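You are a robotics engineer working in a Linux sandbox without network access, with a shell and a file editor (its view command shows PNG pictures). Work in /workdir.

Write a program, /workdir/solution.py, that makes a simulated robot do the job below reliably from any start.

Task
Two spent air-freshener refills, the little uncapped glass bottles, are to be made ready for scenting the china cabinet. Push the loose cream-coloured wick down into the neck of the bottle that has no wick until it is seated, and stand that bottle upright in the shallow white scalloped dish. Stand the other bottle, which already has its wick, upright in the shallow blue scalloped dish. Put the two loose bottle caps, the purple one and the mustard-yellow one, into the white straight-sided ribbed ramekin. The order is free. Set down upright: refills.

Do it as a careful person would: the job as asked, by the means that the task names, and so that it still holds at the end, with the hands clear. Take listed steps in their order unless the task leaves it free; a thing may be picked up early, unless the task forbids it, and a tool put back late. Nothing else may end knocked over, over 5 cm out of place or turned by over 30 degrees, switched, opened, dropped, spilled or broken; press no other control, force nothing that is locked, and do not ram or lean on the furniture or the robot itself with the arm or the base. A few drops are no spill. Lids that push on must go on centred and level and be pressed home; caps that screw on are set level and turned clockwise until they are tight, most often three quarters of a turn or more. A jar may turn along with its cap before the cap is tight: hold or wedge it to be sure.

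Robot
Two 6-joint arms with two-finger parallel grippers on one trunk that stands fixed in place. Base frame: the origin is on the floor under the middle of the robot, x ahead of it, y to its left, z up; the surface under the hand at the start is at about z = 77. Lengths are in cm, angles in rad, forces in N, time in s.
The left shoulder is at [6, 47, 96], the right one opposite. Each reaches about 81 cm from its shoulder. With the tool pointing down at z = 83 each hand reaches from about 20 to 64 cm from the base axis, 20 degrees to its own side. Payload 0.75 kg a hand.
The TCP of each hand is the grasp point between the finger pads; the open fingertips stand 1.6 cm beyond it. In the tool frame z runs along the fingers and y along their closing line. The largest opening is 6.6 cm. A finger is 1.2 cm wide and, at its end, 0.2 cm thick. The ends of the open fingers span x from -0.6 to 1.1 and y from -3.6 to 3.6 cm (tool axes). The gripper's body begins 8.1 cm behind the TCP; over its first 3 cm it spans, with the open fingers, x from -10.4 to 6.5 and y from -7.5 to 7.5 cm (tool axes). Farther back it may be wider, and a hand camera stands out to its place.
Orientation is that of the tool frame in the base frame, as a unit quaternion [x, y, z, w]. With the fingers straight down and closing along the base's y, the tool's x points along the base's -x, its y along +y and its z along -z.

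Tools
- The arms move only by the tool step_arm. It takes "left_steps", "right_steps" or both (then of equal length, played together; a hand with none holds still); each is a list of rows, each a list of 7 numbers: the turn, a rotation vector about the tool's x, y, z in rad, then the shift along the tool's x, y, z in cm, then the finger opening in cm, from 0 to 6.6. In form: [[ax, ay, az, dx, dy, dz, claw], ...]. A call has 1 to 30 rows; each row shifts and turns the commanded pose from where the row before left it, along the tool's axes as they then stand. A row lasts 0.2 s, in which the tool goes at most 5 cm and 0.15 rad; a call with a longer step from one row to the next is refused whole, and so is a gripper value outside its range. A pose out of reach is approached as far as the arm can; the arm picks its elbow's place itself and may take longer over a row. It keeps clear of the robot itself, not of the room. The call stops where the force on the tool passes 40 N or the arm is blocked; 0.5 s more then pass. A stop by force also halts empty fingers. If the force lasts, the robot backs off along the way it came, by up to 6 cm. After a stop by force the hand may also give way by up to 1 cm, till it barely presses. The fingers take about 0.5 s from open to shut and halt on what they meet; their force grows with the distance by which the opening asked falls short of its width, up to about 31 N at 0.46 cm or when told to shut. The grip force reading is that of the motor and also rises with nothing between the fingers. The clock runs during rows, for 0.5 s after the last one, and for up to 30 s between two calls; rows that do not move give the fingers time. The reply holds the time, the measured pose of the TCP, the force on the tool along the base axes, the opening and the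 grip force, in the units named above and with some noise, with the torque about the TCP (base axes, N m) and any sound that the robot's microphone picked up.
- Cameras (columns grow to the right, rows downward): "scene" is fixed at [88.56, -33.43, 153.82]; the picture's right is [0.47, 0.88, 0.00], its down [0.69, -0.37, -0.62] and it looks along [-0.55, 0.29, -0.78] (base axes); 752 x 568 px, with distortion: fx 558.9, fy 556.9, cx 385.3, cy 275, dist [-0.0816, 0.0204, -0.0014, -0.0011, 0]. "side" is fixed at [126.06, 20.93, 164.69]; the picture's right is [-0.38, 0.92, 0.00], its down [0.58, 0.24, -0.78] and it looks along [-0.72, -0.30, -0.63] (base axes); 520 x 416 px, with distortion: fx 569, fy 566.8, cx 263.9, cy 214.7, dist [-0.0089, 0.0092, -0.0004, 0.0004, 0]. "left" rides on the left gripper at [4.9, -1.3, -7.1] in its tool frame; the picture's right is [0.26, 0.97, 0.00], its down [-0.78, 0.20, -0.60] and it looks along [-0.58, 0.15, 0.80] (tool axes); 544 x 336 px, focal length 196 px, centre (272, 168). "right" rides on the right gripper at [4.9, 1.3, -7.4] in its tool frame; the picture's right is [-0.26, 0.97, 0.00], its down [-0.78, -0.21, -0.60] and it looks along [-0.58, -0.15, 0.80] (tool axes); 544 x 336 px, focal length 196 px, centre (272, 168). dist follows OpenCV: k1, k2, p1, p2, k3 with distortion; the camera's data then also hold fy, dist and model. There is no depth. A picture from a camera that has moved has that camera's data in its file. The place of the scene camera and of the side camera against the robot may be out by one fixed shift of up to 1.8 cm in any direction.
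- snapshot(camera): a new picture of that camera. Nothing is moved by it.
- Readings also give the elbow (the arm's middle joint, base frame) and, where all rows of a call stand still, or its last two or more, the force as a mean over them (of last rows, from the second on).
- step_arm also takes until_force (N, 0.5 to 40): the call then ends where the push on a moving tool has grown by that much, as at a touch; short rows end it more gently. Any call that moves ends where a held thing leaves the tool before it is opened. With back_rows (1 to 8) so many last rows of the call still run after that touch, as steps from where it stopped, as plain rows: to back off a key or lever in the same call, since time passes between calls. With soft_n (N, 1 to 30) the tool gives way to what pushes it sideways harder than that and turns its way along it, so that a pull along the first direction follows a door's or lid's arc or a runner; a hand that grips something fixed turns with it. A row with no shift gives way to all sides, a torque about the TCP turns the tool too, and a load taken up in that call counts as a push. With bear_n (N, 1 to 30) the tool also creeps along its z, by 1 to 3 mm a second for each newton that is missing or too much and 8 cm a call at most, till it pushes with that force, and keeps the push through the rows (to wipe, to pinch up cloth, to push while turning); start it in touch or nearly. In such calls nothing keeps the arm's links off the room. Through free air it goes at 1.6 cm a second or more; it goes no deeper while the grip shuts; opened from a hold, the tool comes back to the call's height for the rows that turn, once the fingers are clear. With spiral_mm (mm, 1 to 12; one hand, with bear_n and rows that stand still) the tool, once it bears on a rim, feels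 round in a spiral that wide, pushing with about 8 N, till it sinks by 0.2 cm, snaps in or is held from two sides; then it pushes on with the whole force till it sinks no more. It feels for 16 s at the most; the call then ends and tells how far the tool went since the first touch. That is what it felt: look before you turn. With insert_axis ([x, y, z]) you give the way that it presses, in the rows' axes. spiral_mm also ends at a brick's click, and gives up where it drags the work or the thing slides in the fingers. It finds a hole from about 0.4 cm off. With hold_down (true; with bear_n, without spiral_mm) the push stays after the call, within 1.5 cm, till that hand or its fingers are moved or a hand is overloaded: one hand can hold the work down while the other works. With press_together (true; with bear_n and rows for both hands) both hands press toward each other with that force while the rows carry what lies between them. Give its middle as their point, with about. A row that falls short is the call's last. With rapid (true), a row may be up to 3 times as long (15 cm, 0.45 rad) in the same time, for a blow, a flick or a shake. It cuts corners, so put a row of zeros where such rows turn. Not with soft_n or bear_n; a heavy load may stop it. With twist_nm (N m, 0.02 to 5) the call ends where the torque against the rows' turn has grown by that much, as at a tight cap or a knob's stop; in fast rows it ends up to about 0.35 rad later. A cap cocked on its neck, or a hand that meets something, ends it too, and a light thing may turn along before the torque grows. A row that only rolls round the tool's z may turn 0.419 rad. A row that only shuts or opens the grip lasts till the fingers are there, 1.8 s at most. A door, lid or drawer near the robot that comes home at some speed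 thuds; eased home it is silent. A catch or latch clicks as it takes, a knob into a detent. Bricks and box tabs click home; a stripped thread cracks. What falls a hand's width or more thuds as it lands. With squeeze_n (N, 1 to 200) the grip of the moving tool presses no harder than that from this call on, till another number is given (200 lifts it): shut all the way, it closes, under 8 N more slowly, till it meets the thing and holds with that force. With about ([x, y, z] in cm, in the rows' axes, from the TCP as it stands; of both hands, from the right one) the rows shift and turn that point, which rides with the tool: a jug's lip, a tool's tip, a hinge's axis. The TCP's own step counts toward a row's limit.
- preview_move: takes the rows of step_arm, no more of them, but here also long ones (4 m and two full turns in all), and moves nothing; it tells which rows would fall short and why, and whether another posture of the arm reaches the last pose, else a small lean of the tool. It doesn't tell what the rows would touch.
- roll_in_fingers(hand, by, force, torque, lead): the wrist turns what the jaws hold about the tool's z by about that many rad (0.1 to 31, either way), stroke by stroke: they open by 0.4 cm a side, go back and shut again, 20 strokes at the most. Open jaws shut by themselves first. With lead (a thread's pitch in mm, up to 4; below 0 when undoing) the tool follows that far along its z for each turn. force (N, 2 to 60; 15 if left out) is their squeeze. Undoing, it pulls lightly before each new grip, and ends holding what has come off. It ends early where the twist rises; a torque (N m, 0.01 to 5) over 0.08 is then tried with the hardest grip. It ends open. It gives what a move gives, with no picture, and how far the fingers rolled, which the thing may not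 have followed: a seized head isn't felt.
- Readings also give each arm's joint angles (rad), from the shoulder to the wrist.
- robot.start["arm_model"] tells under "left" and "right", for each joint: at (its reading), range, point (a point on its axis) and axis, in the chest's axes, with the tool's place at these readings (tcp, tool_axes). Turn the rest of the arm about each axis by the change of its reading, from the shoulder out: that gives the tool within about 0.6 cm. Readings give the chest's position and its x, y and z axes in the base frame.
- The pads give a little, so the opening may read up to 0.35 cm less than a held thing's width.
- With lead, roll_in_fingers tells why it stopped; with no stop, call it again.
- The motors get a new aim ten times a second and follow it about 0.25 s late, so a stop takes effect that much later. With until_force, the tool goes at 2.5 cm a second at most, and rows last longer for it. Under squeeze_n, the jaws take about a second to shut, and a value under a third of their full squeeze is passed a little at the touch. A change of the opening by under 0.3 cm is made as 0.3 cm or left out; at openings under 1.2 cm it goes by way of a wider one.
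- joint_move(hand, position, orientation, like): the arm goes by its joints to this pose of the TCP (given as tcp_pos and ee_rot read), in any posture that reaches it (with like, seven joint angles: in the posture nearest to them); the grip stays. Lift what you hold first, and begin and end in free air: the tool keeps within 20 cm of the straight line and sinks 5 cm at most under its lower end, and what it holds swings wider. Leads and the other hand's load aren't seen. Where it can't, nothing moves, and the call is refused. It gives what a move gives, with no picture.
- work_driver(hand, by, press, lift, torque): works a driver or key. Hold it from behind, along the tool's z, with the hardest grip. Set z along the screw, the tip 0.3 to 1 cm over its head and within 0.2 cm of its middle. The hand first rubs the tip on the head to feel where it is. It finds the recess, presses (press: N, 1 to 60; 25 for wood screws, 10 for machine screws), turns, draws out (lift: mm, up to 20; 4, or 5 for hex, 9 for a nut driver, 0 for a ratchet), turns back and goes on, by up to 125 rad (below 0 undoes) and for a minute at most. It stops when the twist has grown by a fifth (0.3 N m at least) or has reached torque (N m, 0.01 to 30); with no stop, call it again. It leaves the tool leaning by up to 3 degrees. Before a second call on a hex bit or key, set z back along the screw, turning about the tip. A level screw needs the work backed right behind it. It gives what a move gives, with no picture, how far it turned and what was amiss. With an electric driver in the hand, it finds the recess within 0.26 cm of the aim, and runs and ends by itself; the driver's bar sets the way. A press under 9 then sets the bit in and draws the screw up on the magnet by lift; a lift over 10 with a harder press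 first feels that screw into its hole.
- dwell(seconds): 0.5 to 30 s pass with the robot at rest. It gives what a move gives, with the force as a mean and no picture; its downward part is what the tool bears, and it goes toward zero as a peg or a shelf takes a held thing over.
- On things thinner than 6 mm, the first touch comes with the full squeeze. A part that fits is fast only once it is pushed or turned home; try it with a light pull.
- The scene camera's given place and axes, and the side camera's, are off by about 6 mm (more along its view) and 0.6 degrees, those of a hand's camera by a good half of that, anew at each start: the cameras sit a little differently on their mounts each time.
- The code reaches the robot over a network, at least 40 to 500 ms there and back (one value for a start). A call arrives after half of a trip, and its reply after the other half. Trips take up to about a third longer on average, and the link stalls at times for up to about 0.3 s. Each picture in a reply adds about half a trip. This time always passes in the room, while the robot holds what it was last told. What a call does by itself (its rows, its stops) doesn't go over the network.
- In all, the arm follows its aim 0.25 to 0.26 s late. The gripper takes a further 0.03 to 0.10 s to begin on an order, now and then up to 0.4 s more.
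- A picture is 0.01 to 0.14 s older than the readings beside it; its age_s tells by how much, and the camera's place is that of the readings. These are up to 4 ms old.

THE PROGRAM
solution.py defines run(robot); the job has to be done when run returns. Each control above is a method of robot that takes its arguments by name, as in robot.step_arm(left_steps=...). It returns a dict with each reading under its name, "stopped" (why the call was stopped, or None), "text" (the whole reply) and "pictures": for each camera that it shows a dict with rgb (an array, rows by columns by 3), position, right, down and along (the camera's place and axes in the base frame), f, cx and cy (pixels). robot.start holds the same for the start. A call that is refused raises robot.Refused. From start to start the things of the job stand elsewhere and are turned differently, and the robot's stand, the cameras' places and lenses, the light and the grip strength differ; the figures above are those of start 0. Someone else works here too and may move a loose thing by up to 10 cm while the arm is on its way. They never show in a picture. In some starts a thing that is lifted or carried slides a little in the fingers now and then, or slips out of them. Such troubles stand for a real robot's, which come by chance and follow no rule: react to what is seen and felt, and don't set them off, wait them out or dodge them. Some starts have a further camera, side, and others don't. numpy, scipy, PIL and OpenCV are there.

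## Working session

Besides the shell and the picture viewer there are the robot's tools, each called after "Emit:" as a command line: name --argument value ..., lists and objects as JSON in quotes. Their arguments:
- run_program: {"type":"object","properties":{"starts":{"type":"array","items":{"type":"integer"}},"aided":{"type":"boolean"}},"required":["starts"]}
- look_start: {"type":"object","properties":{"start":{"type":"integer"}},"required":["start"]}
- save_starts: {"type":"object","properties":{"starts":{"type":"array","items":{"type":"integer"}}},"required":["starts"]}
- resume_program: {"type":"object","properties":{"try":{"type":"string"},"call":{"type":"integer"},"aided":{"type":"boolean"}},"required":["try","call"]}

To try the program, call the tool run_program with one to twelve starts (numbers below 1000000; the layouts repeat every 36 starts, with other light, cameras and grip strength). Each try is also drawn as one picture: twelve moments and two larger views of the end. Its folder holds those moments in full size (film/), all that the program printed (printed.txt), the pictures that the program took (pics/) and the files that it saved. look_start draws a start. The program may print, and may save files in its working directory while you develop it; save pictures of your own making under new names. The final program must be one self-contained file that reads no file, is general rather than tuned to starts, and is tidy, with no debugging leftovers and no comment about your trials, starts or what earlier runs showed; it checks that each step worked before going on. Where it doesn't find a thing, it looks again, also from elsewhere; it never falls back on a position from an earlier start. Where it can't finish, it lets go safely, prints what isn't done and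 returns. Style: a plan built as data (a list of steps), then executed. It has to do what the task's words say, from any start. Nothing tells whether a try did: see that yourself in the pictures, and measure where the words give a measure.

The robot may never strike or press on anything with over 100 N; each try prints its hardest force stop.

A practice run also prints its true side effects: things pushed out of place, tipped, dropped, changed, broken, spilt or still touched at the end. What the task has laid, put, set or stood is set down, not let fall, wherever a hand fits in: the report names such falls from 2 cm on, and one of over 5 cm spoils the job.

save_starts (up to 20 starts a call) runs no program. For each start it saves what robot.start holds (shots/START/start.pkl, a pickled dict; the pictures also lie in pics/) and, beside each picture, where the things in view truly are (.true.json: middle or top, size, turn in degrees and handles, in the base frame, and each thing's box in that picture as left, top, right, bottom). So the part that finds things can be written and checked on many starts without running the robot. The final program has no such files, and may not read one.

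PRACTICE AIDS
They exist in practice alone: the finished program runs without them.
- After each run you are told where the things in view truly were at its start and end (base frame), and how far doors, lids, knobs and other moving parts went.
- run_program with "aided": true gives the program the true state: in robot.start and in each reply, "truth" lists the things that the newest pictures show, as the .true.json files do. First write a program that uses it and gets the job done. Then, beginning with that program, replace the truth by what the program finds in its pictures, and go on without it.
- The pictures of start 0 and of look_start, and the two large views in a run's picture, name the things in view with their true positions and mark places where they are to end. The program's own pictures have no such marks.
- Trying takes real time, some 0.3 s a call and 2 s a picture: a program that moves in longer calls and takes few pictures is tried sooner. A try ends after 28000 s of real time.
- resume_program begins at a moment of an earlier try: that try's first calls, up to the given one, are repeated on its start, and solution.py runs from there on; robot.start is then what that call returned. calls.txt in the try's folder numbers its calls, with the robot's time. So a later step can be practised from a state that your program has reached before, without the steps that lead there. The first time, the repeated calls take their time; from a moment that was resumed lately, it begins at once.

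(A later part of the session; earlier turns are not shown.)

```bash
cd /workdir/dev; sed -n 1,420p p4_job.py
```

```text
# ---------------------------------------------------------------- the job

@dataclass(frozen=True)
class Grip:
    """How a thing is taken: how far from its foot, with what opening beforehand and what squeeze."""
    height: float
    opening: float
    squeeze: float


@dataclass
class Hold:
    """A thing in the hand, in tool axes."""
    name: str
    thing: Thing

    @property
    def tilt(self):
        """The angle between the fingers and the thing's axis."""
        return float(np.arctan2(-self.thing.axis[0], -self.thing.axis[2]))

    def placed(self, tcp, axes):
        return replace(self.thing, foot=tcp + axes @ self.thing.foot, axis=axes @ self.thing.axis)

    def slide(self, length):
        self.thing = replace(self.thing, foot=self.thing.at(length))

    @property
    def hang(self):
        """How far the foot is below the TCP when the thing is upright."""
        return float(-self.thing.foot @ self.thing.axis)

    @property
    def load(self):
        kind, axis = KINDS[self.thing.kind], self.thing.axis
        ring = kind.radius * circle(12) @ np.array([Y, np.cross(axis, Y), axis])
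        return np.vstack([self.thing.at(height) + ring for height in np.linspace(0, 0.7 * kind.height, 3)])


@dataclass(order=True)
class Way:
    """A way to carry a thing with one hand to a place: a vessel's name, or the thing as it is to be on the table."""
    cost: float = np.inf
    arm: Arm = field(default=None, compare=False)
    tilt: float = field(default=None, compare=False)
    place: object = field(default=None, compare=False)


GRIPS = {"bottle": Grip(2.6, OPEN, 25), "purple cap": Grip(3.4, 5.0, 14), "yellow cap": Grip(3.4, 5.0, 14),
         "wick": Grip(WICK_GRASP, 3.0, 200)}
VESSELS = ("white dish", "blue dish", "ramekin")
CAPS = ("purple cap", "yellow cap")
BOTTLES = ("wicked bottle", "bare bottle")
LEAST_SCORE = {"wick": 0.75, "yellow cap": 0.65, "purple cap": 0.55, "bottle": 0.45}
FOUND = 0.5
TILTS = (0.15, 0.35, 0.55, 0.7, 0.85, 1.0)
RIGHTING_TILTS = (0.9, 1.05, 1.2, -0.75, -0.95)
TURNING_TILTS = (1.3, 1.6, 1.9, -1.3, -1.6, -1.9)
AWKWARD, IMPOSSIBLE = 8, 15
CAP_SPARE = 1.4
CLEAR_LEVEL = TABLE + 12.5
BETWEEN_ARMS = np.array([36.0, -2.0, TABLE])
PRESS_POINT, HARDEST_PRESS = np.array([1.0, 0.0, 0.4]), 1.8

# Places for the right hand to look from, mirrored for the left: the TCP, and the hand's swing, tilt and roll.
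VANTAGES = [(40, -32, 103, -0.6, -0.55, 0), (34, -18, 98, -0.6, -0.55, 0), (27, -6, 98, -0.6, -0.3, 0),
            (32, -7, 98, 1.2, -0.55, 0), (38, -7, 100, 1.2, 0.1, 0), (44, -6, 98, 0.6, 0.3, 0),
            (56, -19, 98, 0, 0.3, 0), (44, -20, 98, -0.6, -0.3, 0), (56, -21, 98, -0.6, 0.3, 0),
            (36, -24, 96, -0.2, 1.2, 0.5), (36, -36, 95, 0.1, 1.25, 0), (44, -38, 97, 0.6, 0.3, 0),
            (52, -32, 98, 1.2, -0.3, 0), (46, -32, 98, 1.2, -0.55, 0)]
PARKED = (30, -47, 105, 0, 0.1, 0)


def kind_of(name):
    return "bottle" if name in BOTTLES else name


def posture(arm, x, y, z, swing, tilt, roll):
    tcp = np.array([x, y * arm.sign, z], float)
    facing = heading(bearing(tcp - arm.shoulder) + swing * arm.sign)
    return arm.solve(tcp, hand_axes(-Z, facing, tilt) @ turn(Z, roll * arm.sign))


def grasp_point(thing, tilt):
    """Where the thing's axis crosses the tool's z: nearer the fingertips for a thing that lies."""
    if thing.upright:
        return 0 * Z
    steepness = abs(tilt) + np.arcsin(thing.axis[2])
    fingertip = 1.6 * np.sin(steepness) + 0.6 * abs(np.cos(steepness)) + (0 if thing.kind == "wick" else 0.5)
    return Z * max(0.6, (fingertip - KINDS[thing.kind].radius) / np.sin(steepness))


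def axes_over(thing, tilt):
    """Tool axes for holding a lying thing from above at this angle to its axis; below zero, with the hand turned over."""
    return hand_axes(-thing.axis, np.sign(tilt) * unit(thing.axis * thing.axis[2] - Z), tilt)


def foreseen_hold(name, thing, tilt):
    axis = -np.array([np.sin(tilt), 0, np.cos(tilt)])
    return Hold(name, replace(thing, foot=grasp_point(thing, tilt) - axis * GRIPS[thing.kind].height, axis=axis))


def handy_place(arm, point):
    """The place on the way from the shoulder to a point at which the arm works best."""
    return flat(arm.shoulder) + 47 * unit(flat(point - arm.shoulder)) + Z * TABLE


class Job:
    """What is known of the table, and the skills that the steps are made of."""

    def __init__(self, robot):
        self.arms = [Arm(robot, "right"), Arm(robot, "left")]
        self.views = []
        self.things, self.unseen, self.seated = {}, set(), False

    def others(self, *names):
        return [thing for name, thing in self.things.items() if name not in names]

    def known(self, name):
        if name not in self.things:
            raise Trouble(f"the {name} is not to be seen")
        return self.things[name]

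    def note(self, name, thing):
        self.things[name] = thing
        self.unseen.discard(name)

    def inside(self, name, vessel):
        return name in self.things and vessel in self.things and name != vessel \
            and span(self.things[name].middle - self.things[vessel].foot) < 3.4

    # ---- getting about

    def travel(self, arm, q, level=CLEAR_LEVEL):
        held = arm.held
        arm.follow(route(arm, q, self.others(held and held.name), held.load if held else NO_LOAD, level))
        self.check_hold(arm)

    def park(self, arm):
        if arm.gap(arm.goal, posture(arm, *PARKED)) > 5:
            self.travel(arm, posture(arm, *PARKED), CLEAR_LEVEL + 7)

    def use(self, arm):
        """Give the table to one arm, and calibrate that arm if it has not worked yet."""
        self.park(self.arms[arm is self.arms[0]])
        if not arm.calibrated:
            self.tour(arm)

    def check_hold(self, arm):
        if arm.held and arm.opening < 0.25:
            hold, arm.held = arm.held, None
            self.things[hold.name] = hold.placed(arm.tcp, arm.axes).set_on(TABLE)
            raise Trouble(f"the {hold.name} is not in the hand")

    # ---- looking

    def take_stock(self):
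        """Look the whole table over, with the left hand as well if the right one misses something."""
        self.unseen = {*VESSELS, *CAPS, *BOTTLES, "wick"}
        for arm in self.arms:
            if self.unseen:
                self.survey(arm)

    def tour(self, arm):
        """Pictures of the table from all round. The first ones of an arm also serve to calibrate it."""
        self.park(self.arms[arm is self.arms[0]])
        arm.grip(OPEN)
        views = []
        for vantage in VANTAGES:
            self.travel(arm, posture(arm, *vantage), CLEAR_LEVEL + 5)
            views.append(arm.snap())
        if not arm.calibrated:
            arm.calibrate(views)
            arm.displace(self.mismatch(views), views)
        return views

    def mismatch(self, views):
        """The shift that squares an arm's first pictures with the things seen before, or else with the table's height."""
        shifts = [thing.foot - seen.foot for thing in self.things.values() if thing.upright
                  for seen in self.candidates(views, thing.kind, thing.foot, 4, TABLE)[:1]] \
            or [Z * (TABLE - seen.level) for name in VESSELS + CAPS for seen in search(views, name, *WHOLE_TABLE, TABLE)[:1]
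                if seen.score > FOUND]
        return np.median(shifts or [0 * Z], axis=0)

    def survey(self, arm):
        """Look for all that has not been seen yet."""
        views = self.tour(arm)
        if arm.side == "right":
            self.views = views
        for name in VESSELS + CAPS:
            if name in self.unseen:
                self.find(views, name, *WHOLE_TABLE, TABLE)
        if self.unseen.intersection(BOTTLES):
            self.find_bottles(views)
        for name in self.unseen.intersection(BOTTLES, self.things):
            self.find(views, name, self.things[name].middle, 16, TABLE, FOUND, lying=True)
        if "bare bottle" in self.things and self.things["bare bottle"].proud:
            self.things.pop("wick", None)
            self.unseen.discard("wick")
        elif "wick" in self.unseen:
            self.find(views, "wick", *WHOLE_TABLE, TABLE, lying=True)

    def candidates(self, views, kind, centre, reach, level, lying=False):
        """What may be a thing of this kind so far from a point, best first. Caps are sought standing and lying."""
        found = search(views, kind, centre, reach, level, lying and kind not in CAPS)
        if kind == "bottle" and len(views) > 1:
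            for dish in (self.things[name] for name in VESSELS[:2] if name in self.things):
                if np.all(abs(dish.foot - centre)[:2] < reach):
                    found += search(views, kind, dish.foot, 4, dish.level + KINDS[dish.kind].floor, lying, most=1)
        if kind in CAPS and not any(cap.score > 0.8 for cap in found):
            found += search(views, kind, centre, reach, level, lying=True)
        return best_first(thing for thing in found if thing.score > LEAST_SCORE.get(kind, FOUND))

    def find_bottles(self, views):
        """Tell the standing bottles apart by their wicks and by where they last were."""
        def moved(name, bottle):
            return min(span(bottle.foot - self.things[name].foot), 15) if name in self.things else 15

        def doubt(name, bottle):
            wicked = self.things[name].proud > 0 if name in self.things else name == "wicked bottle"
            return moved(name, bottle) - 40 * bottle.score + 20 * (bool(bottle.proud) != wicked)

        found = [replace(bottle, proud=WICK_PROUD * (wick_shadow(views, bottle) > 0.3))
                 for bottle in self.candidates(views, "bottle", *WHOLE_TABLE, TABLE)]
        pairs = [(name, bottle) for name in BOTTLES for bottle in found
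                 if moved(name, bottle) < 2 or (bottle.score > FOUND + 0.05 and (bottle.proud or name == "bare bottle"))]
        for name, bottle in sorted(pairs, key=lambda pair: doubt(*pair)):
            if name in self.unseen and all(span(bottle.middle - self.things[other].middle) > 3.5
                                           for other in BOTTLES if other not in self.unseen):
                self.note(name, replace(bottle, proud=WICK_PROUD) if self.seated or name == "wicked bottle" else bottle)

    def find(self, views, name, centre, reach, level, least=0.0, lying=False):
        """Look for a thing so far from a point and note where it is. Tells whether it was there."""
        rivals = [self.things[other] for other in (BOTTLES if name in BOTTLES else VESSELS[:VESSELS.index(name)]
                                                   if name in VESSELS else ("ramekin",))
                  if other != name and other in self.things]
        found = [thing for thing in self.candidates(views, kind_of(name), centre, reach, level, lying)
                 if thing.score > least and all(span(thing.middle - rival.middle) > 3.5 for rival in rivals)]
        if name in CAPS and "ramekin" in self.things and not (found and found[0].score > 0.8):
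            cap = cap_in_ramekin(views, name, self.things["ramekin"])
            found = [cap] if cap else found
        if found:
            self.note(name, replace(found[0], proud=self.things[name].proud if name in self.things else 0.0))
        return bool(found)

    def notice(self, view, name):
        """Find a thing again in one picture, where it was or farther off. What stands in it has gone along."""
        last = self.known(name)
        contents = [other for other in CAPS + BOTTLES if name in VESSELS and self.inside(other, name)]
        if not any(self.find([view], name, last.middle, reach, last.level, least, not last.upright)
                   for reach, least in ((3, 0.0), (14, 0.65))):
            return False
        for other in contents:
            self.things[other] = replace(self.things[other], foot=self.things[other].foot + self.things[name].foot - last.foot)
        return True

    @staticmethod
    def lookout(arm, point, q, level, aside=0.0):
        """A posture at this height, facing as in q, from which the camera sees a point beside the fingertips."""
        axes = arm.pose(q)[1]
        facing = unit(flat(np.cross(axes[:, 1], Z)))
        full_tilt = np.arctan2(facing @ axes[:, 2], -axes[2, 2])
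        above, height = flat(point) + Z * level + np.cross(Z, facing) * aside, level - point[2]
        best = Stance(IMPOSSIBLE, arm.keep_wrist(q, above))
        tilts = (min(abs(full_tilt), 0.45), 0.3, 0.6, 0.0, 0.75, 0.9)
        for rank, tilt in enumerate((full_tilt,) if arm.held and arm.held.name != "wick" else tilts):
            tcp, axes = above - facing * (height * np.tan(tilt) - 2.0 / np.cos(tilt)), hand_axes(-Z, facing, tilt)
            found = arm.solve(tcp, axes, q)
            if found is not None and room_from_robot(tcp + GRIPPER_BODY @ axes.T) > 1:
                best = min(best, Stance(0.4 * rank + strain(found), found))
        return best.q

    @staticmethod
    def glance(arm):
        """A picture with the load marked as hiding the view. A bottle that it shows to have slid is taken as it now is."""
        view, hold = arm.snap(), arm.held
        if hold:
            if hold.name in BOTTLES:
                hold.thing = slid_bottle(view, hold.thing) or hold.thing
            view.hide(arm.tcp + hold.load @ arm.axes.T, margin=3)
        return view

    def look_for(self, arm, name, q, level=CLEAR_LEVEL, aside=0.0):
        """Go and see where a thing is now; if it has gone, look from higher up and from either side."""
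        for rise, shift in ((0, aside), (9, 7), (9, -7)):
            self.travel(arm, self.lookout(arm, self.known(name).middle, q, level + rise, shift), level)
            view = self.glance(arm)
            if self.notice(view, name):
                return view
        raise Trouble(f"the {name} is no longer where it was")

    def free_spot(self, wish, name):
        """The thing as it would stand on bare table with room around it, as near as may be to the wished spot."""
        spots = grid(wish, 15, 1.0)
        spots = spots[(spots[:, 0] > 26) & (spots[:, 1] > -45)]
        spots = spots[colour_share(self.views, "wood", spots[:, None] + np.vstack([0 * Z, 3 * circle(6)])) > 0.6]
        if not len(spots):
            raise Trouble("there is no free spot on the table")
        room = np.array([min(thing.distance(spot[None] + Z) for thing in self.others(name)) for spot in spots])
        return replace(self.things[name], foot=spots[np.argmax(np.minimum(room, 6.5) - 0.25 * span(spots - wish))], axis=Z)

    # ---- taking and leaving

    def grasp_stance(self, arm, name, tilt, thing=None):
        thing = thing or self.things[name]
        grip, things = GRIPS[thing.kind], self.others(name)
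        if thing.upright:
            return best_stance(arm, thing.at(grip.height), 0 * Z, tilt, grip.opening, things)
        axes = axes_over(thing, tilt)
        return rate(arm, thing.at(grip.height) - axes @ grasp_point(thing, tilt), axes, grip.opening, things, NO_LOAD, 6.0)

    def release_stance(self, arm, hold, place):
        """The best posture for leaving the held thing at its place. It may lean a little, as it rocks upright by itself."""
        def stance_at(spot, extra=0.0):
            tilt = np.clip(hold.tilt, -0.75, 1.0)
            stance = best_stance(arm, spot, hold.thing.foot, tilt, opening, things, hold.load[12:])
            return replace(stance, cost=stance.cost + extra + (tilt - hold.tilt) ** 4 / 0.18 ** 4)

        opening, things = 2 * KINDS[hold.thing.kind].radius + 0.8, self.others(hold.name)
        if isinstance(place, Thing):
            if place.upright:
                return stance_at(place.foot)
            axes = axes_over(place, hold.tilt)
            return rate(arm, place.foot - axes @ hold.thing.foot, axes, opening, things, hold.load, 6.0)
        spot = self.known(place).at(KINDS[place].floor)
        if hold.name not in CAPS:
            return stance_at(spot)
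        spot, beyond = spot + CAP_SPARE * Z, turn(Z, bearing(spot - arm.shoulder)).T
        if any(self.inside(cap, place) for cap in CAPS if cap != hold.name):
            return min(stance_at(spot + radius * way @ beyond) for radius in (1.3, 1.8) for way in circle(12))
        return min(stance_at(spot + 1.6 * way @ beyond, 1 - way[0]) for way in circle(8))

    def best_way(self, name, place, start=None):
        """The best way to a place, from where the thing is or else from a given start."""
        thing, best = start or self.known(name), Way()
        for arm, tilt in product(self.arms, TILTS if thing.upright else RIGHTING_TILTS if place.upright else TURNING_TILTS):
            extra = 0.5 * tilt ** 2 * thing.upright + 0.7 * (not arm.calibrated)
            taking = self.grasp_stance(arm, name, tilt, thing).cost
            if extra + taking < best.cost:
                leaving = self.release_stance(arm, foreseen_hold(name, thing, tilt), place).cost
                if max(taking, leaving) < IMPOSSIBLE:
                    best = min(best, Way(extra + taking + leaving, arm, tilt, place))
        return best

    def turning_way(self, name, onward):
        """The best way to lay a lying thing down afresh, given what it costs to go on from each way that it may lie."""
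        thing, best = self.known(name), Way()
        slope = FALLEN_SLOPES[0] * (name in BOTTLES)
        for arm in self.arms:
            spot = self.free_spot(handy_place(arm, thing.middle), name).foot
            for axis in circle(12) * np.cos(slope) + Z * np.sin(slope):
                laid = replace(thing, foot=spot - axis * KINDS[thing.kind].height / 2, axis=axis).set_on(TABLE)
                way = self.best_way(name, laid)
                if way.cost < best.cost:
                    best = min(best, replace(way, cost=way.cost + onward(laid)))
        return best

    def pick(self, arm, name, tilt):
        """Take a thing up, following it if it has been moved."""
        self.use(arm)
        arm.grip(GRIPS[kind_of(name)].opening)
        for _ in range(4):
            expected, stance = self.known(name), self.grasp_stance(arm, name, tilt)
            if stance.cost > IMPOSSIBLE:
                raise Trouble(f"the {arm.side} hand cannot get at the {name}")
            first = self.look_for(arm, name, stance.q, aside=4.0 * (name == "wick"))
            thing, stance = self.things[name], self.grasp_stance(arm, name, tilt)
            if thing.upright != expected.upright:
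                raise Trouble(f"the {name} has toppled")
            if span(thing.middle - expected.middle) > 3.5 or stance.cost > IMPOSSIBLE:
                continue
            hover = max(thing.top[2] + thing.upright * thing.proud + 2.4, arm.pose(stance.q)[0][2] + 2.7 + KINDS[thing.kind].radius)
            self.travel(arm, self.lookout(arm, thing.middle, stance.q, hover) if thing.upright
                        else arm.at_height(stance.q, hover), hover)
            second = arm.snap()
            self.things[name] = refine([first, second], thing)
            stance = self.grasp_stance(arm, name, tilt)
            if refine([second], self.things[name]).score > FOUND and stance.cost < IMPOSSIBLE:
                self.travel(arm, arm.at_height(stance.q, hover), hover)
                return self.take(arm, name, tilt, stance.q)
        raise Trouble(f"the {name} does not stay in view")

    def take(self, arm, name, tilt, q):
        """Go down on a thing and grip it; a wick is gripped with the fingertips on the table."""
        thing, grip = self.things[name], GRIPS[kind_of(name)]
        if name != "wick" and arm.lower(q, 0.9):
            raise Trouble(f"the hand met something above the {name}")
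        if name == "wick" and not (arm.lower(arm.shifted(q, -1.5 * Z), 0.3) and arm.tcp[2] < arm.pose(q)[0][2] + 0.9):
            raise Trouble("the fingertips did not meet the table beside the wick")
        arm.grip(0.0, squeeze_n=grip.squeeze)
        arm.rest()
        if not -0.5 < arm.opening - 2 * KINDS[thing.kind].radius < 0.5:
            raise Trouble(f"the fingers did not close on the {name}")
        if name == "wick":
            crossing = arm.tcp + arm.axes @ grasp_point(thing, tilt)
            axis = np.sign(tilt) * unit(np.cross(arm.axes[:, 1], Z))
            thing = refine([arm.snap()], replace(thing, foot=crossing + axis * dot(thing.foot - crossing, axis), axis=axis))
        foot, axis = arm.axes.T @ (thing.foot - arm.tcp), arm.axes.T @ thing.axis
        if name != "wick":
            foot, axis = foot * [1, 0, 1], unit(axis * [1, 0, 1])
        arm.held = Hold(name, replace(thing, foot=foot, axis=axis))
        arm.rise(2.0)
        self.check_hold(arm)

    def deliver(self, arm, place):
        """Carry the held thing low over the table and set it down, seeing that it and its place are as they were."""
        hold, vessel = arm.held, place if isinstance(place, str) else None
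        for _ in range(6):
            carried, stance = hold.thing, self.release_stance(arm, hold, place)
            if stance.cost > IMPOSSIBLE:
                break
            level = arm.pose(stance.q)[0][2] + (4.0 if vessel == "ramekin" else 4.4)
            self.travel(arm, arm.at_height(stance.q, level), level)
            view = self.glance(arm)
            if hold.thing is not carried:
                continue
            if vessel:
                expected = self.things[vessel]
```

```bash
cd /workdir/dev; sed -n 421,900p p4_job.py; cat rec.py; cat build.sh; cat nv.sh
```

```text
                if not self.notice(view, vessel):
                    self.look_for(arm, vessel, stance.q, level, aside=6.0)
                moved = self.things[vessel].foot - expected.foot
                if span(moved) > 1.0 or hold.thing is not carried:
                    continue
                stance.q = arm.shifted(stance.q, moved)
                self.travel(arm, arm.at_height(stance.q, level), level)
            resting = arm.pose(stance.q)[0][2] - CAP_SPARE * (vessel == "ramekin")
            stands = arm.lower(arm.at_height(stance.q, resting - 1.5), 0.4)
            if hold.name in BOTTLES:
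                self.glance(arm)
            self.check_hold(arm)
            if abs(hold.tilt - Hold(hold.name, carried).tilt) > 0.2 or (hold.thing is not carried and not stands):
                arm.rise(2.5)
            elif not stands or arm.tcp[2] - resting > (2.0 if vessel == "ramekin" else 3.2):
                raise Trouble(f"the {hold.name} did not come to rest where it should")
            else:
                return self.let_go(arm, self.things[vessel].at(KINDS[vessel].floor)[2] if vessel else place.level)
        raise Trouble(f"the {arm.side} hand cannot get the {hold.name} to its place")

    def let_go(self, arm, level):
        """Open the hand round a thing that rests on this level, and rise clear of it."""
        hold, arm.held = arm.held, None
        thing = hold.placed(arm.tcp, arm.axes)
        self.things[hold.name] = replace(thing, axis=Z if thing.upright else unit(flat(thing.axis))).set_on(level)
        cramped = self.inside(hold.name, "ramekin")
        for opening in (arm.opening + 0.6, arm.opening + 1.4 if cramped else GRIPS[thing.kind].opening):
            arm.grip(min(opening, OPEN))
        arm.rise(3.0)
        arm.go(arm.at_height(arm.goal, max(CLEAR_LEVEL, arm.tcp[2])), step=1.5)

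    def carry(self, name, way):
        if way.arm is None:
            raise Trouble(f"neither hand can get the {name} to its place")
        self.pick(way.arm, name, way.tilt)
        self.deliver(way.arm, way.place)
        way.arm.grip(OPEN)
        self.look_for(way.arm, name, way.arm.goal)

    def stand_up(self, name):
        """Stand a thing on the table if it has fallen over, turning it round first if it points the wrong way."""
        for _ in range(4):
            if self.known(name).upright:
                return
            spots = [self.free_spot(handy_place(arm, self.things[name].middle), name) for arm in self.arms]
            way = min(self.best_way(name, spot) for spot in spots)
            if way.cost > AWKWARD:
                way = min(way, self.turning_way(name, lambda laid: 2 + min(self.best_way(name, spot, laid).cost for spot in spots)))
            self.carry(name, way)
        raise Trouble(f"the {name} does not stand up")

    def put(self, name, vessel):
        """Stand a thing in a vessel, by way of the table if no one hand reaches both with ease."""
        for _ in range(4):
            self.stand_up(name)
            way = self.best_way(name, vessel)
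            if way.cost > 5:
                spot = self.free_spot(BETWEEN_ARMS, name)
                if span(spot.foot - self.things[name].foot) > 8:
                    detour, onward = self.best_way(name, spot), self.best_way(name, vessel, spot)
                    way = detour if max(detour.cost, onward.cost) + 2.5 < way.cost else way
            self.carry(name, way)
            if self.is_in(name, vessel):
                return
        raise Trouble(f"the {name} did not get into the {vessel}")

    def is_in(self, name, vessel):
        if name in self.unseen or not self.inside(name, vessel):
            return False
        thing = self.things[name]
        return vessel == "ramekin" or (thing.upright and span(thing.foot - self.things[vessel].foot) < 1.6)

    # ---- the wick

    def neck_stance(self, arm, hold, name):
        """The posture in which the held wick is as deep in the bottle as the fingers allow."""
        depth = hold.hang - 1.9
        return best_stance(arm, self.known(name).top - Z * depth, hold.thing.foot, hold.tilt, 2.5,
                           self.others(name, hold.name), rise=depth + 2)

    def fit_wick(self, name, bottle):
        """Take the wick by its dark end, find the neck with its tip, and push it home."""
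        def bother(arm, wick=None):
            return self.grasp_stance(arm, name, WICK_TILT, wick).cost + 3 * (arm.side == "left")

        arm = self.arms[0]
        self.stand_up(bottle)
        if not self.things[bottle].proud:
            hold = foreseen_hold(name, self.known(name), WICK_TILT)
            if min(map(bother, self.arms)) > AWKWARD:
                self.carry(name, self.turning_way(name, lambda laid: min(bother(arm, laid) for arm in self.arms)))
            arm = min(self.arms, key=bother)
            handy = handy_place(arm, self.things[bottle].foot)
            if span(self.things[bottle].foot - handy) > 11 or self.neck_stance(arm, hold, bottle).cost > 2.5:
                self.carry(bottle, self.best_way(bottle, self.free_spot(handy, bottle)))
            self.pick(arm, name, WICK_TILT)
            arm.sounds = ""
            self.thread(arm, bottle, self.aim(arm, bottle))
        self.press_home(arm, bottle)

    def aim(self, arm, name):
        """Look at the neck and at the upright wick from both sides, and give the posture for going in."""
        hold = arm.held
        for _ in range(4):
            expected, stance = self.things[name], self.neck_stance(arm, hold, name)
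            if stance.cost > IMPOSSIBLE:
                break
            views = [self.look_for(arm, name, stance.q, expected.top[2] + hold.hang + 3.0)]
            bottle, stance = self.things[name], self.neck_stance(arm, hold, name)
            if span(bottle.foot - expected.foot) > 3.5 or stance.cost > IMPOSSIBLE:
                continue
            axes = arm.pose(stance.q)[1]
            for aside in (-3.5, 3.5):
                tcp = bottle.top + Z * 1.6 - unit(flat(axes[:, 2])) * 3.0 + axes[:, 1] * aside - axes @ hold.thing.foot
                self.travel(arm, arm.shifted(stance.q, tcp - arm.pose(stance.q)[0]), tcp[2])
                views.append(self.glance(arm))
            bottle, slide = refine(views[1:], bottle, 0.6), wick_slide(views, hold.thing)
            hold.slide(slide if abs(slide) > 0.4 else 0.0)
            if bottle.score > FOUND:
                self.things[name] = bottle
                return stance.q
        raise Trouble(f"the wick cannot be brought over the {name}")

    def dab(self, arm, name, q, offset):
        """Lower the tip on the collar, always in the same way. Tells whether it met it, and how far from the hole."""
        hold, (tcp, axes) = arm.held, arm.pose(q)

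        def collar_in_view():
            view = self.glance(arm)
            self.check_hold(arm)
            bottle = refine([view], self.things[name], 0.3)
            if bottle.score < FOUND:
                raise Trouble(f"the {name} is no longer under the wick")
            return view, bottle

        stroke = arm.shifted(q, 1.7 * Z) - arm.shifted(q, 4.2 * Z)
        start = arm.shifted(q, self.things[name].top + offset + 1.3 * Z - axes @ hold.thing.foot - tcp)
        arm.go(start - np.where(stroke < -2e-3, -0.02, 0.02), step=0.8)
        arm.creep(start)
        view, bottle = collar_in_view()
        bare = view.sample(bottle.top + COLLAR_SPOTS)[0]
        met = arm.lower(start + stroke, 0.15)
        return met, tip_on_collar(*collar_in_view(), bare)

    def thread(self, arm, name, q):
        """Dab the tip on the collar and correct what it misses by, until it goes in; then lower the wick and let go."""
        def depth():
            return (self.things[name].top - hold.placed(arm.tcp, arm.axes).foot)[2]

        hold, offset = arm.held, 0 * Z
        for count in range(14):
            met, miss = self.dab(arm, name, q, offset)
            if span(miss) < (0.1 if met else 0.3):
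                arm.lower(arm.shifted(arm.goal, -Z * (hold.hang - 1.9 - depth())), 0.25, give=0.3 if met else 0.6)
                self.check_hold(arm)
                if depth() > 2.0:
                    break
            elif met:
                miss = miss * (abs(depth()) < 0.6)
                hold.slide(depth() / 2)
            else:
                hold.slide(wick_slide([arm.snap()], hold.thing))
            offset = offset - 0.8 * miss + (0.07 * heading(2.4 * count) if span(miss) < 0.06 else 0)
            arm.rise(max(depth(), 0) + 1.2)
        else:
            raise Trouble("the wick does not find the neck")
        arm.held = None
        del self.things[hold.name]
        self.things[name] = replace(self.things[name], proud=WICK_PROUD)
        arm.grip(2.5)
        arm.rise(6.0, step=0.8)

    def press(self, arm, name):
        """Press on the wick with the shut fingers. Tells whether it snapped into its seat.

        The arm gives way outward under load, so it presses a little inward, lest it drag the wick askew.
        """
        def pressing():
            stance = best_stance(arm, self.things[name].top + Z * WICK_PROUD, PRESS_POINT, WICK_TILT, 0.0, self.others(name), rise=4.0)
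            if stance.cost > IMPOSSIBLE:
                raise Trouble("the hand cannot get at the wick in the bottle")
            return stance.q

        self.look_for(arm, name, pressing(), CLEAR_LEVEL + 1)
        q, way = pressing(), -Z - 0.26 * unit(flat(self.things[name].foot - arm.shoulder))
        self.travel(arm, arm.shifted(q, -3.0 * way), arm.pose(q)[0][2] + 3.0)
        arm.grip(0.0)
        met = arm.lower(arm.shifted(q, 1.2 * way), 0.3)
        for _ in range(8 * met):
            if "snap" not in arm.sounds and arm.tcp[2] - arm.pose(arm.goal)[0][2] < HARDEST_PRESS:
                arm.creep(arm.shifted(arm.goal, 0.3 * way))
        arm.rest()
        arm.go(arm.shifted(q, -0.8 * way), step=0.3)
        arm.rise(3.5, step=0.8)
        arm.grip(OPEN)
        return "snap" in arm.sounds

    def straighten(self, arm, name, swing):
        """Centre the bottle between the fingers, then pinch the wick, which sets it straight one way."""
        def pinching():
            bottle = self.things[name]
            axes = hand_axes(-Z, heading(bearing(bottle.foot - arm.shoulder) + swing), TILTS[0])
            stance = rate(arm, bottle.at(KINDS["bottle"].height + 0.9), axes, OPEN, self.others(name), NO_LOAD, 6.0)
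            if stance.cost > IMPOSSIBLE:
                raise Trouble("the hand cannot get at the wick in the bottle")
            return stance.q

        self.look_for(arm, name, pinching(), CLEAR_LEVEL + 1)
        q = pinching()
        self.travel(arm, arm.shifted(q, 4.0 * Z), arm.pose(q)[0][2] + 4.0)
        if arm.lower(arm.shifted(q, -3.5 * Z), 0.9):
            raise Trouble(f"the hand met something above the {name}")
        arm.grip(0.0, squeeze_n=GRIPS["bottle"].squeeze)
        arm.grip(OPEN)
        arm.go(arm.shifted(q, 3.5 * Z), step=0.8)
        arm.lower(arm.shifted(q, 1.3 * Z), 0.9)
        arm.grip(0.0)
        arm.grip(OPEN)
        arm.rise(4.0, step=0.8)

    def press_home(self, arm, name):
        """Press the wick until it snaps in; one that leans will not, and is straightened both ways first."""
        self.use(arm)
        for swings in ((), (-0.8, 0.8), (0.8, -0.8)):
            for swing in swings:
                self.straighten(arm, name, swing)
            self.seated = self.press(arm, name)
            if self.seated:
                break
        self.look_for(arm, name, arm.goal, CLEAR_LEVEL + 1)

    def is_seated(self, name, bottle):
        return self.seated

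    # ---- when something goes wrong

    def put_back(self, arm):
        arm.rise(2.5)
        arm.hop(arm.command)
        self.check_hold(arm)
        if arm.held:
            self.deliver(arm, self.things[arm.held.name])

    def withdraw(self, arm):
        if arm.held:
            arm.lower(arm.at_height(arm.goal, TABLE + 1), 0.4)
            self.let_go(arm, TABLE)
        arm.grip(min(arm.opening + 1.5, OPEN))
        arm.go(arm.at_height(arm.goal, max(CLEAR_LEVEL + 2, arm.tcp[2])), step=1.0)
        arm.hop(arm.command)

    def make_safe(self):
        """Put back whatever is still held, and lift the open hand clear."""
        for arm in self.arms:
            for action in (self.put_back, self.withdraw) if arm.held else (self.withdraw,):
                try:
                    action(arm)
                except Trouble as trouble:
                    print(f"While making safe: {trouble}.")


# ---------------------------------------------------------------- the plan

@dataclass(frozen=True)
class Step:
    """One step: a skill, the check that it has worked, the thing, where it goes, and a step that comes first."""
    skill: Callable
    check: Callable
    thing: str
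    goal: str
    after: "Step" = None

    def done(self, job):
        return self.check(job, self.thing, self.goal)

    def __str__(self):
        return f"the {self.thing} into the {self.goal}"


FIT_WICK = Step(Job.fit_wick, Job.is_seated, "wick", "bare bottle")
PLAN = [
    Step(Job.put, Job.is_in, "purple cap", "ramekin"),
    Step(Job.put, Job.is_in, "yellow cap", "ramekin"),
    Step(Job.put, Job.is_in, "wicked bottle", "blue dish"),
    FIT_WICK,
    Step(Job.put, Job.is_in, "bare bottle", "white dish", after=FIT_WICK),
]
TRIES = 5


def run(robot):
    def pending(step):
        return step is not None and tries[step] < TRIES and not step.done(job)

    job, tries = Job(robot), dict.fromkeys(PLAN, 0)
    for _ in range(TRIES * len(PLAN)):
        try:
            job.take_stock()
            if not any(map(pending, PLAN)):
                break
            for step in sorted(PLAN, key=lambda step: tries[step] // 2):
                if pending(step) and not pending(step.after):
                    tries[step] += 1
                    step.skill(job, step.thing, step.goal)
                    if not step.done(job):
                        raise Trouble(f"{step} has not worked")
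        except Trouble as trouble:
            print(f"Trouble: {trouble}.")
            job.make_safe()
    try:
        for arm in job.arms:
            job.park(arm)
    except Trouble as trouble:
        print(f"While parking: {trouble}.")
    for step in PLAN:
        print(f"{'Done' if step.done(job) else 'NOT DONE'}: {step}.")


# ---- development only: record every call
import pickle as _pickle, traceback as _tb, time as _time
np.set_printoptions(suppress=True, precision=2, linewidth=200)
_TN={'white dish':'white scent dish','blue dish':'blue scent dish','ramekin':'ramekin','purple cap':'lavender refill cap','yellow cap':'vanilla refill cap','bare bottle':'vanilla refill bottle','wicked bottle':'lavender refill bottle','wick':'vanilla wick'}
class _Rec:
    def __init__(s, robot):
        s._r = robot; s.start = robot.start; s.Refused = robot.Refused; s.log = []; s.truth = {}; s.notes = []
        s._t(robot.start); s.t0 = _time.time()
    def _t(s, r):
        for t in r.get('truth') or []:
            o = s.truth.get(t['name']); s.truth[t['name']] = t
            if o and t['name'] in _TN.values() and (np.linalg.norm(np.subtract(o['centre'], t['centre'])) > 0.25 or abs(o.get('tilt',0)-t.get('tilt',0))>3):
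                s.note('      truth', t['name'], t['centre'], t.get('tilt'))
    def note(s, *a): s.notes.append(' '.join(map(str, (len(s.log),) + a)))
    def __getattr__(s, n):
        def f(**kw):
            if len(s.log) > MAX_CALLS: raise _Abort
            try: r = getattr(s._r, n)(**kw)
            except s._r.Refused as e:
                s.log.append((n, kw, str(e))); s.note('REFUSED', n, e); raise
            s.log.append((n, kw, r)); s._t(r)
            odd = [l for l in r['text'].split('\n') if n != 'snapshot' and not l.startswith(('left_', 'right_', 'chest', 'time', 'right joints', 'left joints', 'stops so far'))]
            if odd: s.note('  !!', n, [o[:150] for o in odd])
            return r
        return f
_R = [None]
def _fmt(v):
    if isinstance(v, Arm): return v.side
    if isinstance(v, Thing): return '%s%s%s sc %.2f%s' % (v.kind, v.foot, '' if v.upright else v.axis, v.score, ' proud' if v.proud else '')
    if isinstance(v, (View, list, dict, Hold)): return ''
    if isinstance(v, tuple): return ' '.join(map(_fmt, v))
    if isinstance(v, float): return '%.2f' % v
    return str(v)
def _trace(owner, name, after=None, args=True):
    f = getattr(owner, name) if not isinstance(owner, dict) else owner[name]
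    def g(*a, **k):
        try: r = f(*a, **k)
        except Trouble as e:
            _R[0].note(name, 'TROUBLE', e); raise
        _R[0].note(name, _fmt(tuple(a[1:])) if args else '', '->', _fmt(r), after(a, r) if after else '')
        return r
    if isinstance(owner, dict): owner[name] = g
    else: setattr(owner, name, g)
def _tw():
    w, b = (_R[0].truth.get(n) for n in ('vanilla wick', 'vanilla refill bottle'))
    return ('true wick %s t%s bottle %s t%s' % (w['centre'], w['tilt'], b['centre'], b['tilt'])) if w and b else ''
_trace(Arm, 'displace')
_trace(Job, 'survey', lambda a, r: 'unseen %s' % a[0].unseen + ''.join('\n      %s: %s' % (n, _fmt(t)) for n, t in a[0].things.items()))
_trace(Job, 'best_way', lambda a, r: '%.2f %s %s' % (r.cost, r.arm and r.arm.side, r.tilt))
_trace(Job, 'notice', lambda a, r: a[2] + ': ' + _fmt(a[0].things[a[2]]), False)
_trace(Job, 'take', lambda a, r: '%s op %.2f foot %s tilt %.2f q %s' % (a[2], a[1].opening, a[1].held.thing.foot, a[1].held.tilt, a[1].joints), False)
_trace(Job, 'let_go', lambda a, r: '', False)
_trace(Job, 'aim', lambda a, r: _fmt(a[0].things[a[2]]), False)
def _dab(a, r):
    f = unit(flat(a[1].axes[:, 2])); s = np.cross(Z, f); h = a[1].held; d = h.placed(a[1].tcp, a[1].axes).foot - a[0].things[a[2]].top
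    return 'MISS %.2f %.2f offset %.2f %.2f model %.2f %.2f z %.2f bottle %s %s' % (r[1] @ f, r[1] @ s, a[4] @ f, a[4] @ s, d @ f, d @ s, d[2], a[0].things[a[2]].foot, _tw())
_trace(Job, 'dab', _dab, False)
_trace(Job, 'press', lambda a, r: _tw(), False)
_trace(Job, 'straighten', lambda a, r: _tw(), False)
_trace(Job, 'thread', lambda a, r: _tw(), False)
_trace(Job, 'press_home', lambda a, r: 'seated %s %s' % (a[0].seated, _tw()), False)
_trace(Arm, 'calibrate', lambda a, r: '%s %s' % (np.degrees(a[0].offsets), a[0].mount[:3]))
_creep = Arm.creep; _SH = []
def _cr(s, q, *a):
    _creep(s, q, *a); _SH.append(s.tcp - s.pose(q)[0])
Arm.creep = _cr
_lower = Arm.lower
def _lo(s, end, *a, **k):
    del _SH[:]; r = _lower(s, end, *a, **k)
    _R[0].note('lower', r, 'r %.0f' % span(s.tcp - s.shoulder), 'left %.2f' % (s.tcp[2] - s.pose(end)[0][2]), 'xy', _SH[-1][:2], 'Fz %.1f' % s.force[2], 'short', ' '.join('%.0f' % (100 * v[2]) for v in _SH))
    return r
Arm.lower = _lo
_trace(globals(), 'wick_slide', None, False)
_trace(globals(), 'slid_bottle', None, False)
_trace(Job, 'turning_way', lambda a, r: '%.2f %s %s %s' % (r.cost, r.arm and r.arm.side, r.tilt, _fmt(r.place)), False)
_trace(Job, 'carry', lambda a, r: '%s %s %s %s' % (a[1], a[2].arm.side, a[2].tilt, _fmt(a[2].place)), False)
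class _Abort(BaseException): pass
_safe = Job.make_safe; _NT = [0]; MAX_TROUBLE, MAX_CALLS = 5, 1800
def _ms(s):
    _R[0].note('MAKE SAFE', _tb.format_exc().strip().split('\n')[-1]); _NT[0] += 1; _safe(s)
    if _NT[0] >= MAX_TROUBLE: raise _Abort
Job.make_safe = _ms
_grip = Arm.grip
def _gr(s, o, **k):
    _grip(s, o, **k); _R[0].note('grip', o, '%.2f' % s.opening, s.tcp, _tw())
Arm.grip = _gr
_run = run
def run(robot):
    r = _R[0] = _Rec(robot)
    try: _run(r)
    except _Abort: print('aborted')
    except Exception: print(_tb.format_exc()[-900:])
    finally:
        r.note('wall', round(_time.time() - r.t0), 'from', round(r.t0) % 10000)
        open('notes.txt', 'w').write('\n'.join(r.notes) + '\n')
        if type(robot).__name__ != 'Replay': _pickle.dump((r.start, r.log), open('log.pkl', 'wb'))
#!/bin/bash
cd /workdir/dev; cat "$@" > ../solution.py; python -m py_compile ../solution.py && wc -l ../solution.py
#!/bin/bash
# compact view of a run's notes
grep -v "truth\|^      [a-z]" /workdir/runs/$1/notes.txt | sed -E 's/Way\(.*\) ([0-9inf])/\1/; s/<run_path>.//; s/ -> None//; s/(notice  -> True [a-z ]+): [a-z ]+/\1/' | awk -v a=${2:-0} -v b=${3:-9999} '$1>=a && $1<=b' | cut -c1-${4:-200}
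```

```bash
cd /workdir/runs; ls; for d in 018*; do echo == $d; grep "press_home\|TROUBLE\|wall" $d/notes.txt | cut -c1-200; done
```

```text
003_start0
004_start0
004_start1
005_start1
006_start1
006_start2
006_start3
006_start7
007_start1
007_start2
007_start20
007_start25
007_start3
007_start4
007_start5
007_start6
008_start1
008_start20
008_start25
008_start5
009_start1
009_start5
010_start14
010_start2
010_start20
010_start33
010_start5
010_start9
011_start1
011_start14
011_start2
011_start20
011_start5
011_start9
012_start1
012_start10
012_start11
012_start12
012_start33
012_start9
013_start1
013_start11
013_start33
013_start5
013_start9
014_start13
014_start15
014_start16
014_start17
014_start18
014_start8
015_start18
016_start18
017_start33
018_start19
018_start21
018_start22
018_start23
018_start24
018_start26
018_start27
018_start28
== 018_start19
349 press_home  -> None seated True true wick [51.0, -32.9, 81.5] t0 bottle [51.0, -32.9, 80.0] t0
445 wall 1225 from 8911
== 018_start21
200 carry TROUBLE the wicked bottle is no longer where it was
313 carry TROUBLE the wicked bottle is no longer where it was
433 carry TROUBLE the right hand cannot get at the wick
535 carry TROUBLE neither hand can get the wick to its place
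648 carry TROUBLE the wicked bottle is no longer where it was
654 wall 2937 from 8896
== 018_start22
190 carry TROUBLE the bare bottle is no longer where it was
399 press_home  -> None seated True true wick [49.1, -27.6, 81.5] t0 bottle [49.1, -27.6, 80.0] t0
495 wall 1342 from 8913
== 018_start23
127 carry TROUBLE the purple cap did not come to rest where it should
216 take TROUBLE the hand met something above the purple cap
216 carry TROUBLE the hand met something above the purple cap
620 press_home  -> None seated True true wick [57.1, -28.4, 81.5] t0 bottle [57.1, -28.4, 80.0] t0
760 wall 1767 from 8895
== 018_start24
412 press_home  -> None seated True true wick [60.2, -35.1, 81.5] t0 bottle [60.2, -35.1, 80.0] t0
556 carry TROUBLE neither hand can get the purple cap to its place
659 carry TROUBLE neither hand can get the yellow cap to its place
763 carry TROUBLE neither hand can get the purple cap to its place
867 carry TROUBLE neither hand can get the purple cap to its place
922 wall 1879 from 8913
== 018_start26
272 press_home  -> None seated True true wick [40.9, -31.1, 81.5] t0 bottle [40.9, -31.1, 80.0] t0
368 wall 822 from 8913
== 018_start27
434 press_home  -> None seated True true wick [62.9, -39.4, 81.5] t0 bottle [62.9, -39.4, 80.0] t0
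530 wall 1184 from 8895
== 018_start28
293 press_home  -> None seated True true wick [44.4, -25.4, 81.5] t0 bottle [44.4, -25.4, 80.0] t0
389 wall 1014 from 8896
```

```bash
cd /workdir/dev; cat replay.py; cat t29.py; cat t31.py; cat pics.py; cat ed.py; cat exp_res2.py
```

```text
import pickle,glob,sys,numpy as np
sys.path.insert(0,'/workdir')
from common import save,tile
np.set_printoptions(suppress=True,precision=2,linewidth=200)
def getlog(run): return pickle.load(open(glob.glob(f'/workdir/runs/{run}/log.pkl')[0],'rb'))
class End(BaseException): pass
class Replay:
    replay=True
    class Refused(Exception): pass
    def __init__(s,run):
        s.start,s.log=getlog(run);s.i=0;s.truth={t['name']:t for t in s.start.get('truth',[])}
    def __getattr__(s,n):
        def f(**kw):
            if s.i>=len(s.log) or s.log[s.i][0]!=n: raise End(f'call {s.i}: {n}')
            r=s.log[s.i][2];s.i+=1
            if isinstance(r,str): raise s.Refused(r)
            for t in r.get('truth') or []: s.truth[t['name']]=t
            return r
        return f
def allviews(run,S,ncal={'right':14,'left':14}):
    """calibrated hand views of a run: list of (call index, side, view)"""
    R=Replay(run);A={h:S.Arm(R,h) for h in('left','right')};V=[]
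    for i,(n,kw,r) in enumerate(R.log):
        if isinstance(r,str): continue
        if n=='snapshot':
            if kw['camera'] in A:
                R.i=i-1;a=A[kw['camera']];V.append((i,kw['camera'],a.snap()));V[-1][2].reading=a.reading
                vs=[v for _,h,v in V if h==a.side]
                if len(vs)==ncal[a.side]: a.calibrate(vs)
        else:
            for a in A.values(): a.reading=r
    for n,kw,r in R.log[::-1]:
        if not isinstance(r,str):
            for t in r.get('truth') or []: R.truth[t['name']]=t
    for t in R.start.get('truth',[]): R.truth[t['name']]=t
    return A,V,R
def u8(v): return np.clip(v.rgb,0,255).astype(np.uint8)
"""cache the first tours"""
from replay import *
import sol as S, os
for run in sys.argv[1:]:
    if os.path.exists(f'/tmp/tour_{run}.pkl'): continue
    R=Replay(run); a=S.Arm(R,'right'); V=[]
    for i,(n,kw,r) in enumerate(R.log):
        if n=='snapshot':
            R.i=i-1; V.append(a.snap())
            if len(V)==14: break
    a.calibrate(V); job=S.Job(R); d=job.mismatch(V); a.displace(d,V)
    T={t['name']:t for t in R.start.get('truth',[])}
    for n,kw,r in R.log[:i]:
        for t in r.get('truth') or []: T[t['name']]=t
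    for v in V: v.grains={}
    pickle.dump((V,T),open(f'/tmp/tour_{run}.pkl','wb')); print(run,d,flush=True)
"""the first survey on the cached tours"""
from sol import *
from replay import Replay
import pickle,glob,time,sys
np.set_printoptions(suppress=True,precision=2,linewidth=200)
TN={'white dish':'white scent dish','blue dish':'blue scent dish','ramekin':'ramekin','purple cap':'lavender refill cap','yellow cap':'vanilla refill cap','bare bottle':'vanilla refill bottle','wicked bottle':'lavender refill bottle','wick':'vanilla wick'}
R=Replay('014_start8')
for f in sorted(glob.glob('/tmp/tour_*.pkl'))[int(sys.argv[1])::2]:
    V,T=pickle.load(open(f,'rb')); job=Job(R); job.tour=lambda arm:V; job.unseen=set(TN); t=time.time(); job.survey(job.arms[0])
    off={n:job.things[n].middle-T[TN[n]]['centre'] for n in job.things}; m=np.median(list(off.values()),0)
    print(f[10:-4],job.unseen or '',m,' '.join('%s %.2f/%.1f'%(''.join(w[:2] for w in n.split()),job.things[n].score,np.linalg.norm(off[n]-m)) for n in off),'%.0f'%np.degrees(bearing(job.things['wick'].axis)),'%.0fs'%(time.time()-t))
from replay import *
import cv2
run=sys.argv[1]; lo,hi=int(sys.argv[2]),int(sys.argv[3]); k=float(sys.argv[4]) if len(sys.argv)>4 else 0.8
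st,log=getlog(run); ims=[]
for c in range(lo,min(hi,len(log))):
    if log[c][0]=='snapshot':
        im=np.ascontiguousarray(list(log[c][2]['pictures'].values())[0]['rgb'][::-1,::-1]); cv2.putText(im,str(c),(3,20),0,.7,(0,255,0),2); ims.append(im)
tile(ims[:12],3 if len(ims)<10 else 4,'c.png',k)
def sub(path, pairs):
    s=open(path).read()
    for a,b in pairs:
        assert s.count(a)==1,(path,a,s.count(a))
        s=s.replace(a,b)
    open(path,'w').write(s)


# ---- development only: when resuming, the bottles are known to have been near where they are
_init = Job.__init__
def _init2(s, robot):
    _init(s, robot)
    if robot.start['time'] > 1:
        T = {t['name']: t for t in robot.start['truth']}
        for n in BOTTLES:
            c = np.array(T[_TN[n]]['centre']); w = np.array(T[_TN[n].split()[0] + ' wick']['centre']); on = np.linalg.norm(w - c) < 2.5
            s.things[n] = Thing('bottle', flat(c) + [2, 2, 77], Z, 1.0, WICK_PROUD * on)
            if n == 'bare bottle': s.seated = bool(on)
        PLAN[:] = [p for p in PLAN if p.thing in BOTTLES and T[_TN[p.thing]]['tilt'] > 30]
        PLAN[:] = [replace(p, after=None) for p in PLAN]
Job.__init__ = _init2
def _run3(robot):
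    job = Job(robot); job.take_stock()
    for step in PLAN:
        for _ in range(2):
            try: step.skill(job, step.thing, step.goal); break
            except Trouble as t: print('Trouble', t); job.make_safe(); job.take_stock()
_run = _run3
```

```bash
cd /workdir/dev; ./nv.sh 018_start21 150 205 260 | grep -v "best_way"; echo; ./nv.sh 018_start23 70 330 230 | grep -v " grip "
```

```text
150 notice  -> True wicked bottle[ 46.56 -15.38  77.08] sc 1.05 proud
164 lower False r 51 left -0.10 xy [-0.12  0.11] Fz 6.1 short -4 -12 0 0 -9 -3 1 -5 -3 -10
165 grip 0.0 4.00 [ 46.42 -15.31  79.52] true wick [39.0, -20.0, 77.3] t90 bottle [47.2, -20.3, 80.0] t0
167 take  wicked bottle op 4.00 foot [ 0.86 -0.    2.28] tilt 0.35 q [ 0.56  0.6   1.57  0.37  0.77 -1.09]
170 slid_bottle  
170 notice  -> True blue dish[35.15  8.77 77.46] sc 0.91
184 lower True r 63 left 1.25 xy [-0.02  0.17] Fz 7.0 short -17 -15 -23 -27 -23 -39 -27 -26 -20 -26 -27 8 47
186 slid_bottle  
187 grip 4.59 4.59 [35.15  8.87 79.55] true wick [39.0, -20.0, 77.3] t90 bottle [47.2, -20.3, 80.0] t0
188 grip 6.6 6.60 [35.19  8.87 79.44] true wick [39.0, -20.0, 77.3] t90 bottle [47.2, -20.3, 80.0] t0
190 let_go  
191 grip 6.6 6.60 [35.23  8.83 89.12] true wick [39.0, -20.0, 77.3] t90 bottle [47.2, -20.3, 80.0] t0
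194 notice  -> False wicked bottle: bottle[35.17  8.99 77.86] sc 0.83 proud
197 notice  -> False wicked bottle: bottle[35.17  8.99 77.86] sc 0.83 proud
200 notice  -> False wicked bottle: bottle[35.17  8.99 77.86] sc 0.83 proud
200 carry TROUBLE the wicked bottle is no longer where it was
200 MAKE SAFE Trouble: the wicked bottle is no longer where it was
201 grip 6.6 6.60 [39.43  1.87 98.3 ] true wick [39.0, -20.0, 77.3] t90 bottle [47.2, -20.3, 80.0] t0
204 grip 6.6 6.60 [ 29.47  47.11 105.28] true wick [39.0, -20.0, 77.3] t90 bottle [47.2, -20.3, 80.0] t0

98 calibrate  [-0.    0.06  0.15  2.4   0.43  1.01] [-0.1   0.13  0.55]
98 displace [ 1.43 -1.65 -0.13]  
102 notice  -> True purple cap[ 32.76 -21.4   77.19] sc 0.96
111 lower False r 71 left 0.15 xy [0.08 0.03] Fz 7.8 short 29 17 15 13 15
114 take  purple cap op 2.37 foot [3.07 0.   1.78] tilt 1.01 q [-1.34  1.06  0.92  1.13  0.53 -1.42]
117 notice  -> True ramekin[58.26  7.81 76.9 ] sc 0.70
127 lower True r 65 left 4.00 xy [ 0.1  -0.44] Fz 4.7 short 25 11 21 9 -4 8 18 31 52
127 carry TROUBLE the purple cap did not come to rest where it should
127 MAKE SAFE Trouble: the purple cap did not come to rest where it should
148 lower True r 72 left 1.70 xy [-0.07 -0.39] Fz 7.5 short 6 15 24 22 15 14 32 29 6 28 31 48 90
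152 let_go  
204 survey right unseen set()
204 best_way purple cap ramekin -> 3.84 left 0.85
210 notice  -> True purple cap[ 32.94 -21.89  77.17] sc 0.96
216 lower True r 72 left 3.17 xy [-0.01 -0.31] Fz 4.2 short 15 79
216 take TROUBLE the hand met something above the purple cap
216 carry TROUBLE the hand met something above the purple cap
216 MAKE SAFE Trouble: the hand met something above the purple cap
271 survey right unseen set()
271 best_way yellow cap ramekin -> inf None None
271 best_way yellow cap yellow cap[28.  2. 77.] sc 0.93 -> 0.02 right 0.15
271 best_way yellow cap ramekin yellow cap[28.  2. 77.] sc 0.93 -> 2.75 left 0.55
275 notice  -> True yellow cap[ 56.09 -39.73  76.89] sc 0.91
284 lower False r 51 left -0.00 xy [-0.03  0.2 ] Fz 5.9 short 6 4 -5 -0 -0
287 take  yellow cap op 2.38 foot [ 0.42 -0.    3.2 ] tilt 0.15 q [0.15 0.6  1.51 0.   0.88 0.  ]
302 lower True r 54 left 1.57 xy [-0.03  0.16] Fz 9.7 short 4 -6 -0 1 0 -3 -1 -5 -1 -10 5 40
306 let_go  
310 notice  -> True yellow cap[28.04  2.54 77.  ] sc 0.80
310 carry  yellow cap right 0.15 yellow cap[28.  2. 77.] sc 0.93
310 best_way yellow cap ramekin -> 2.76 left 0.55
316 notice  -> True yellow cap[27.8   1.78 77.  ] sc 0.95
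325 lower False r 48 left -0.03 xy [0.31 0.04] Fz 5.5 short 7 -15 5 -10 -3
328 take  yellow cap op 2.38 foot [ 1.41 -0.    2.79] tilt 0.54 q [-0.94  0.51  1.78 -0.76  0.73  1.64]
```

```bash
cd /workdir/dev; ./nv.sh 018_start22 165 235 200 | grep -v " grip \|best_way"; python pics.py 018_start22 178 192 1.0
```

```text
170 lower True r 68 left 1.58 xy [ 0.18 -0.01] Fz 6.0 short -3 -4 -9 7 -17 5 -10 -12 -1 -22 2 40
172 slid_bottle  
176 let_go  
180 notice  -> True wicked bottle[39.6  12.1  77.32] sc 1.06 proud
180 carry  wicked bottle right 0.55 blue dish
184 notice  -> False bare bottle: bottle[ 37.4  -36.61  77.04] sc 1.27
187 notice  -> False bare bottle: bottle[ 37.4  -36.61  77.04] sc 1.27
190 notice  -> False bare bottle: bottle[ 37.4  -36.61  77.04] sc 1.27
190 carry TROUBLE the bare bottle is no longer where it was
190 MAKE SAFE Trouble: the bare bottle is no longer where it was
```

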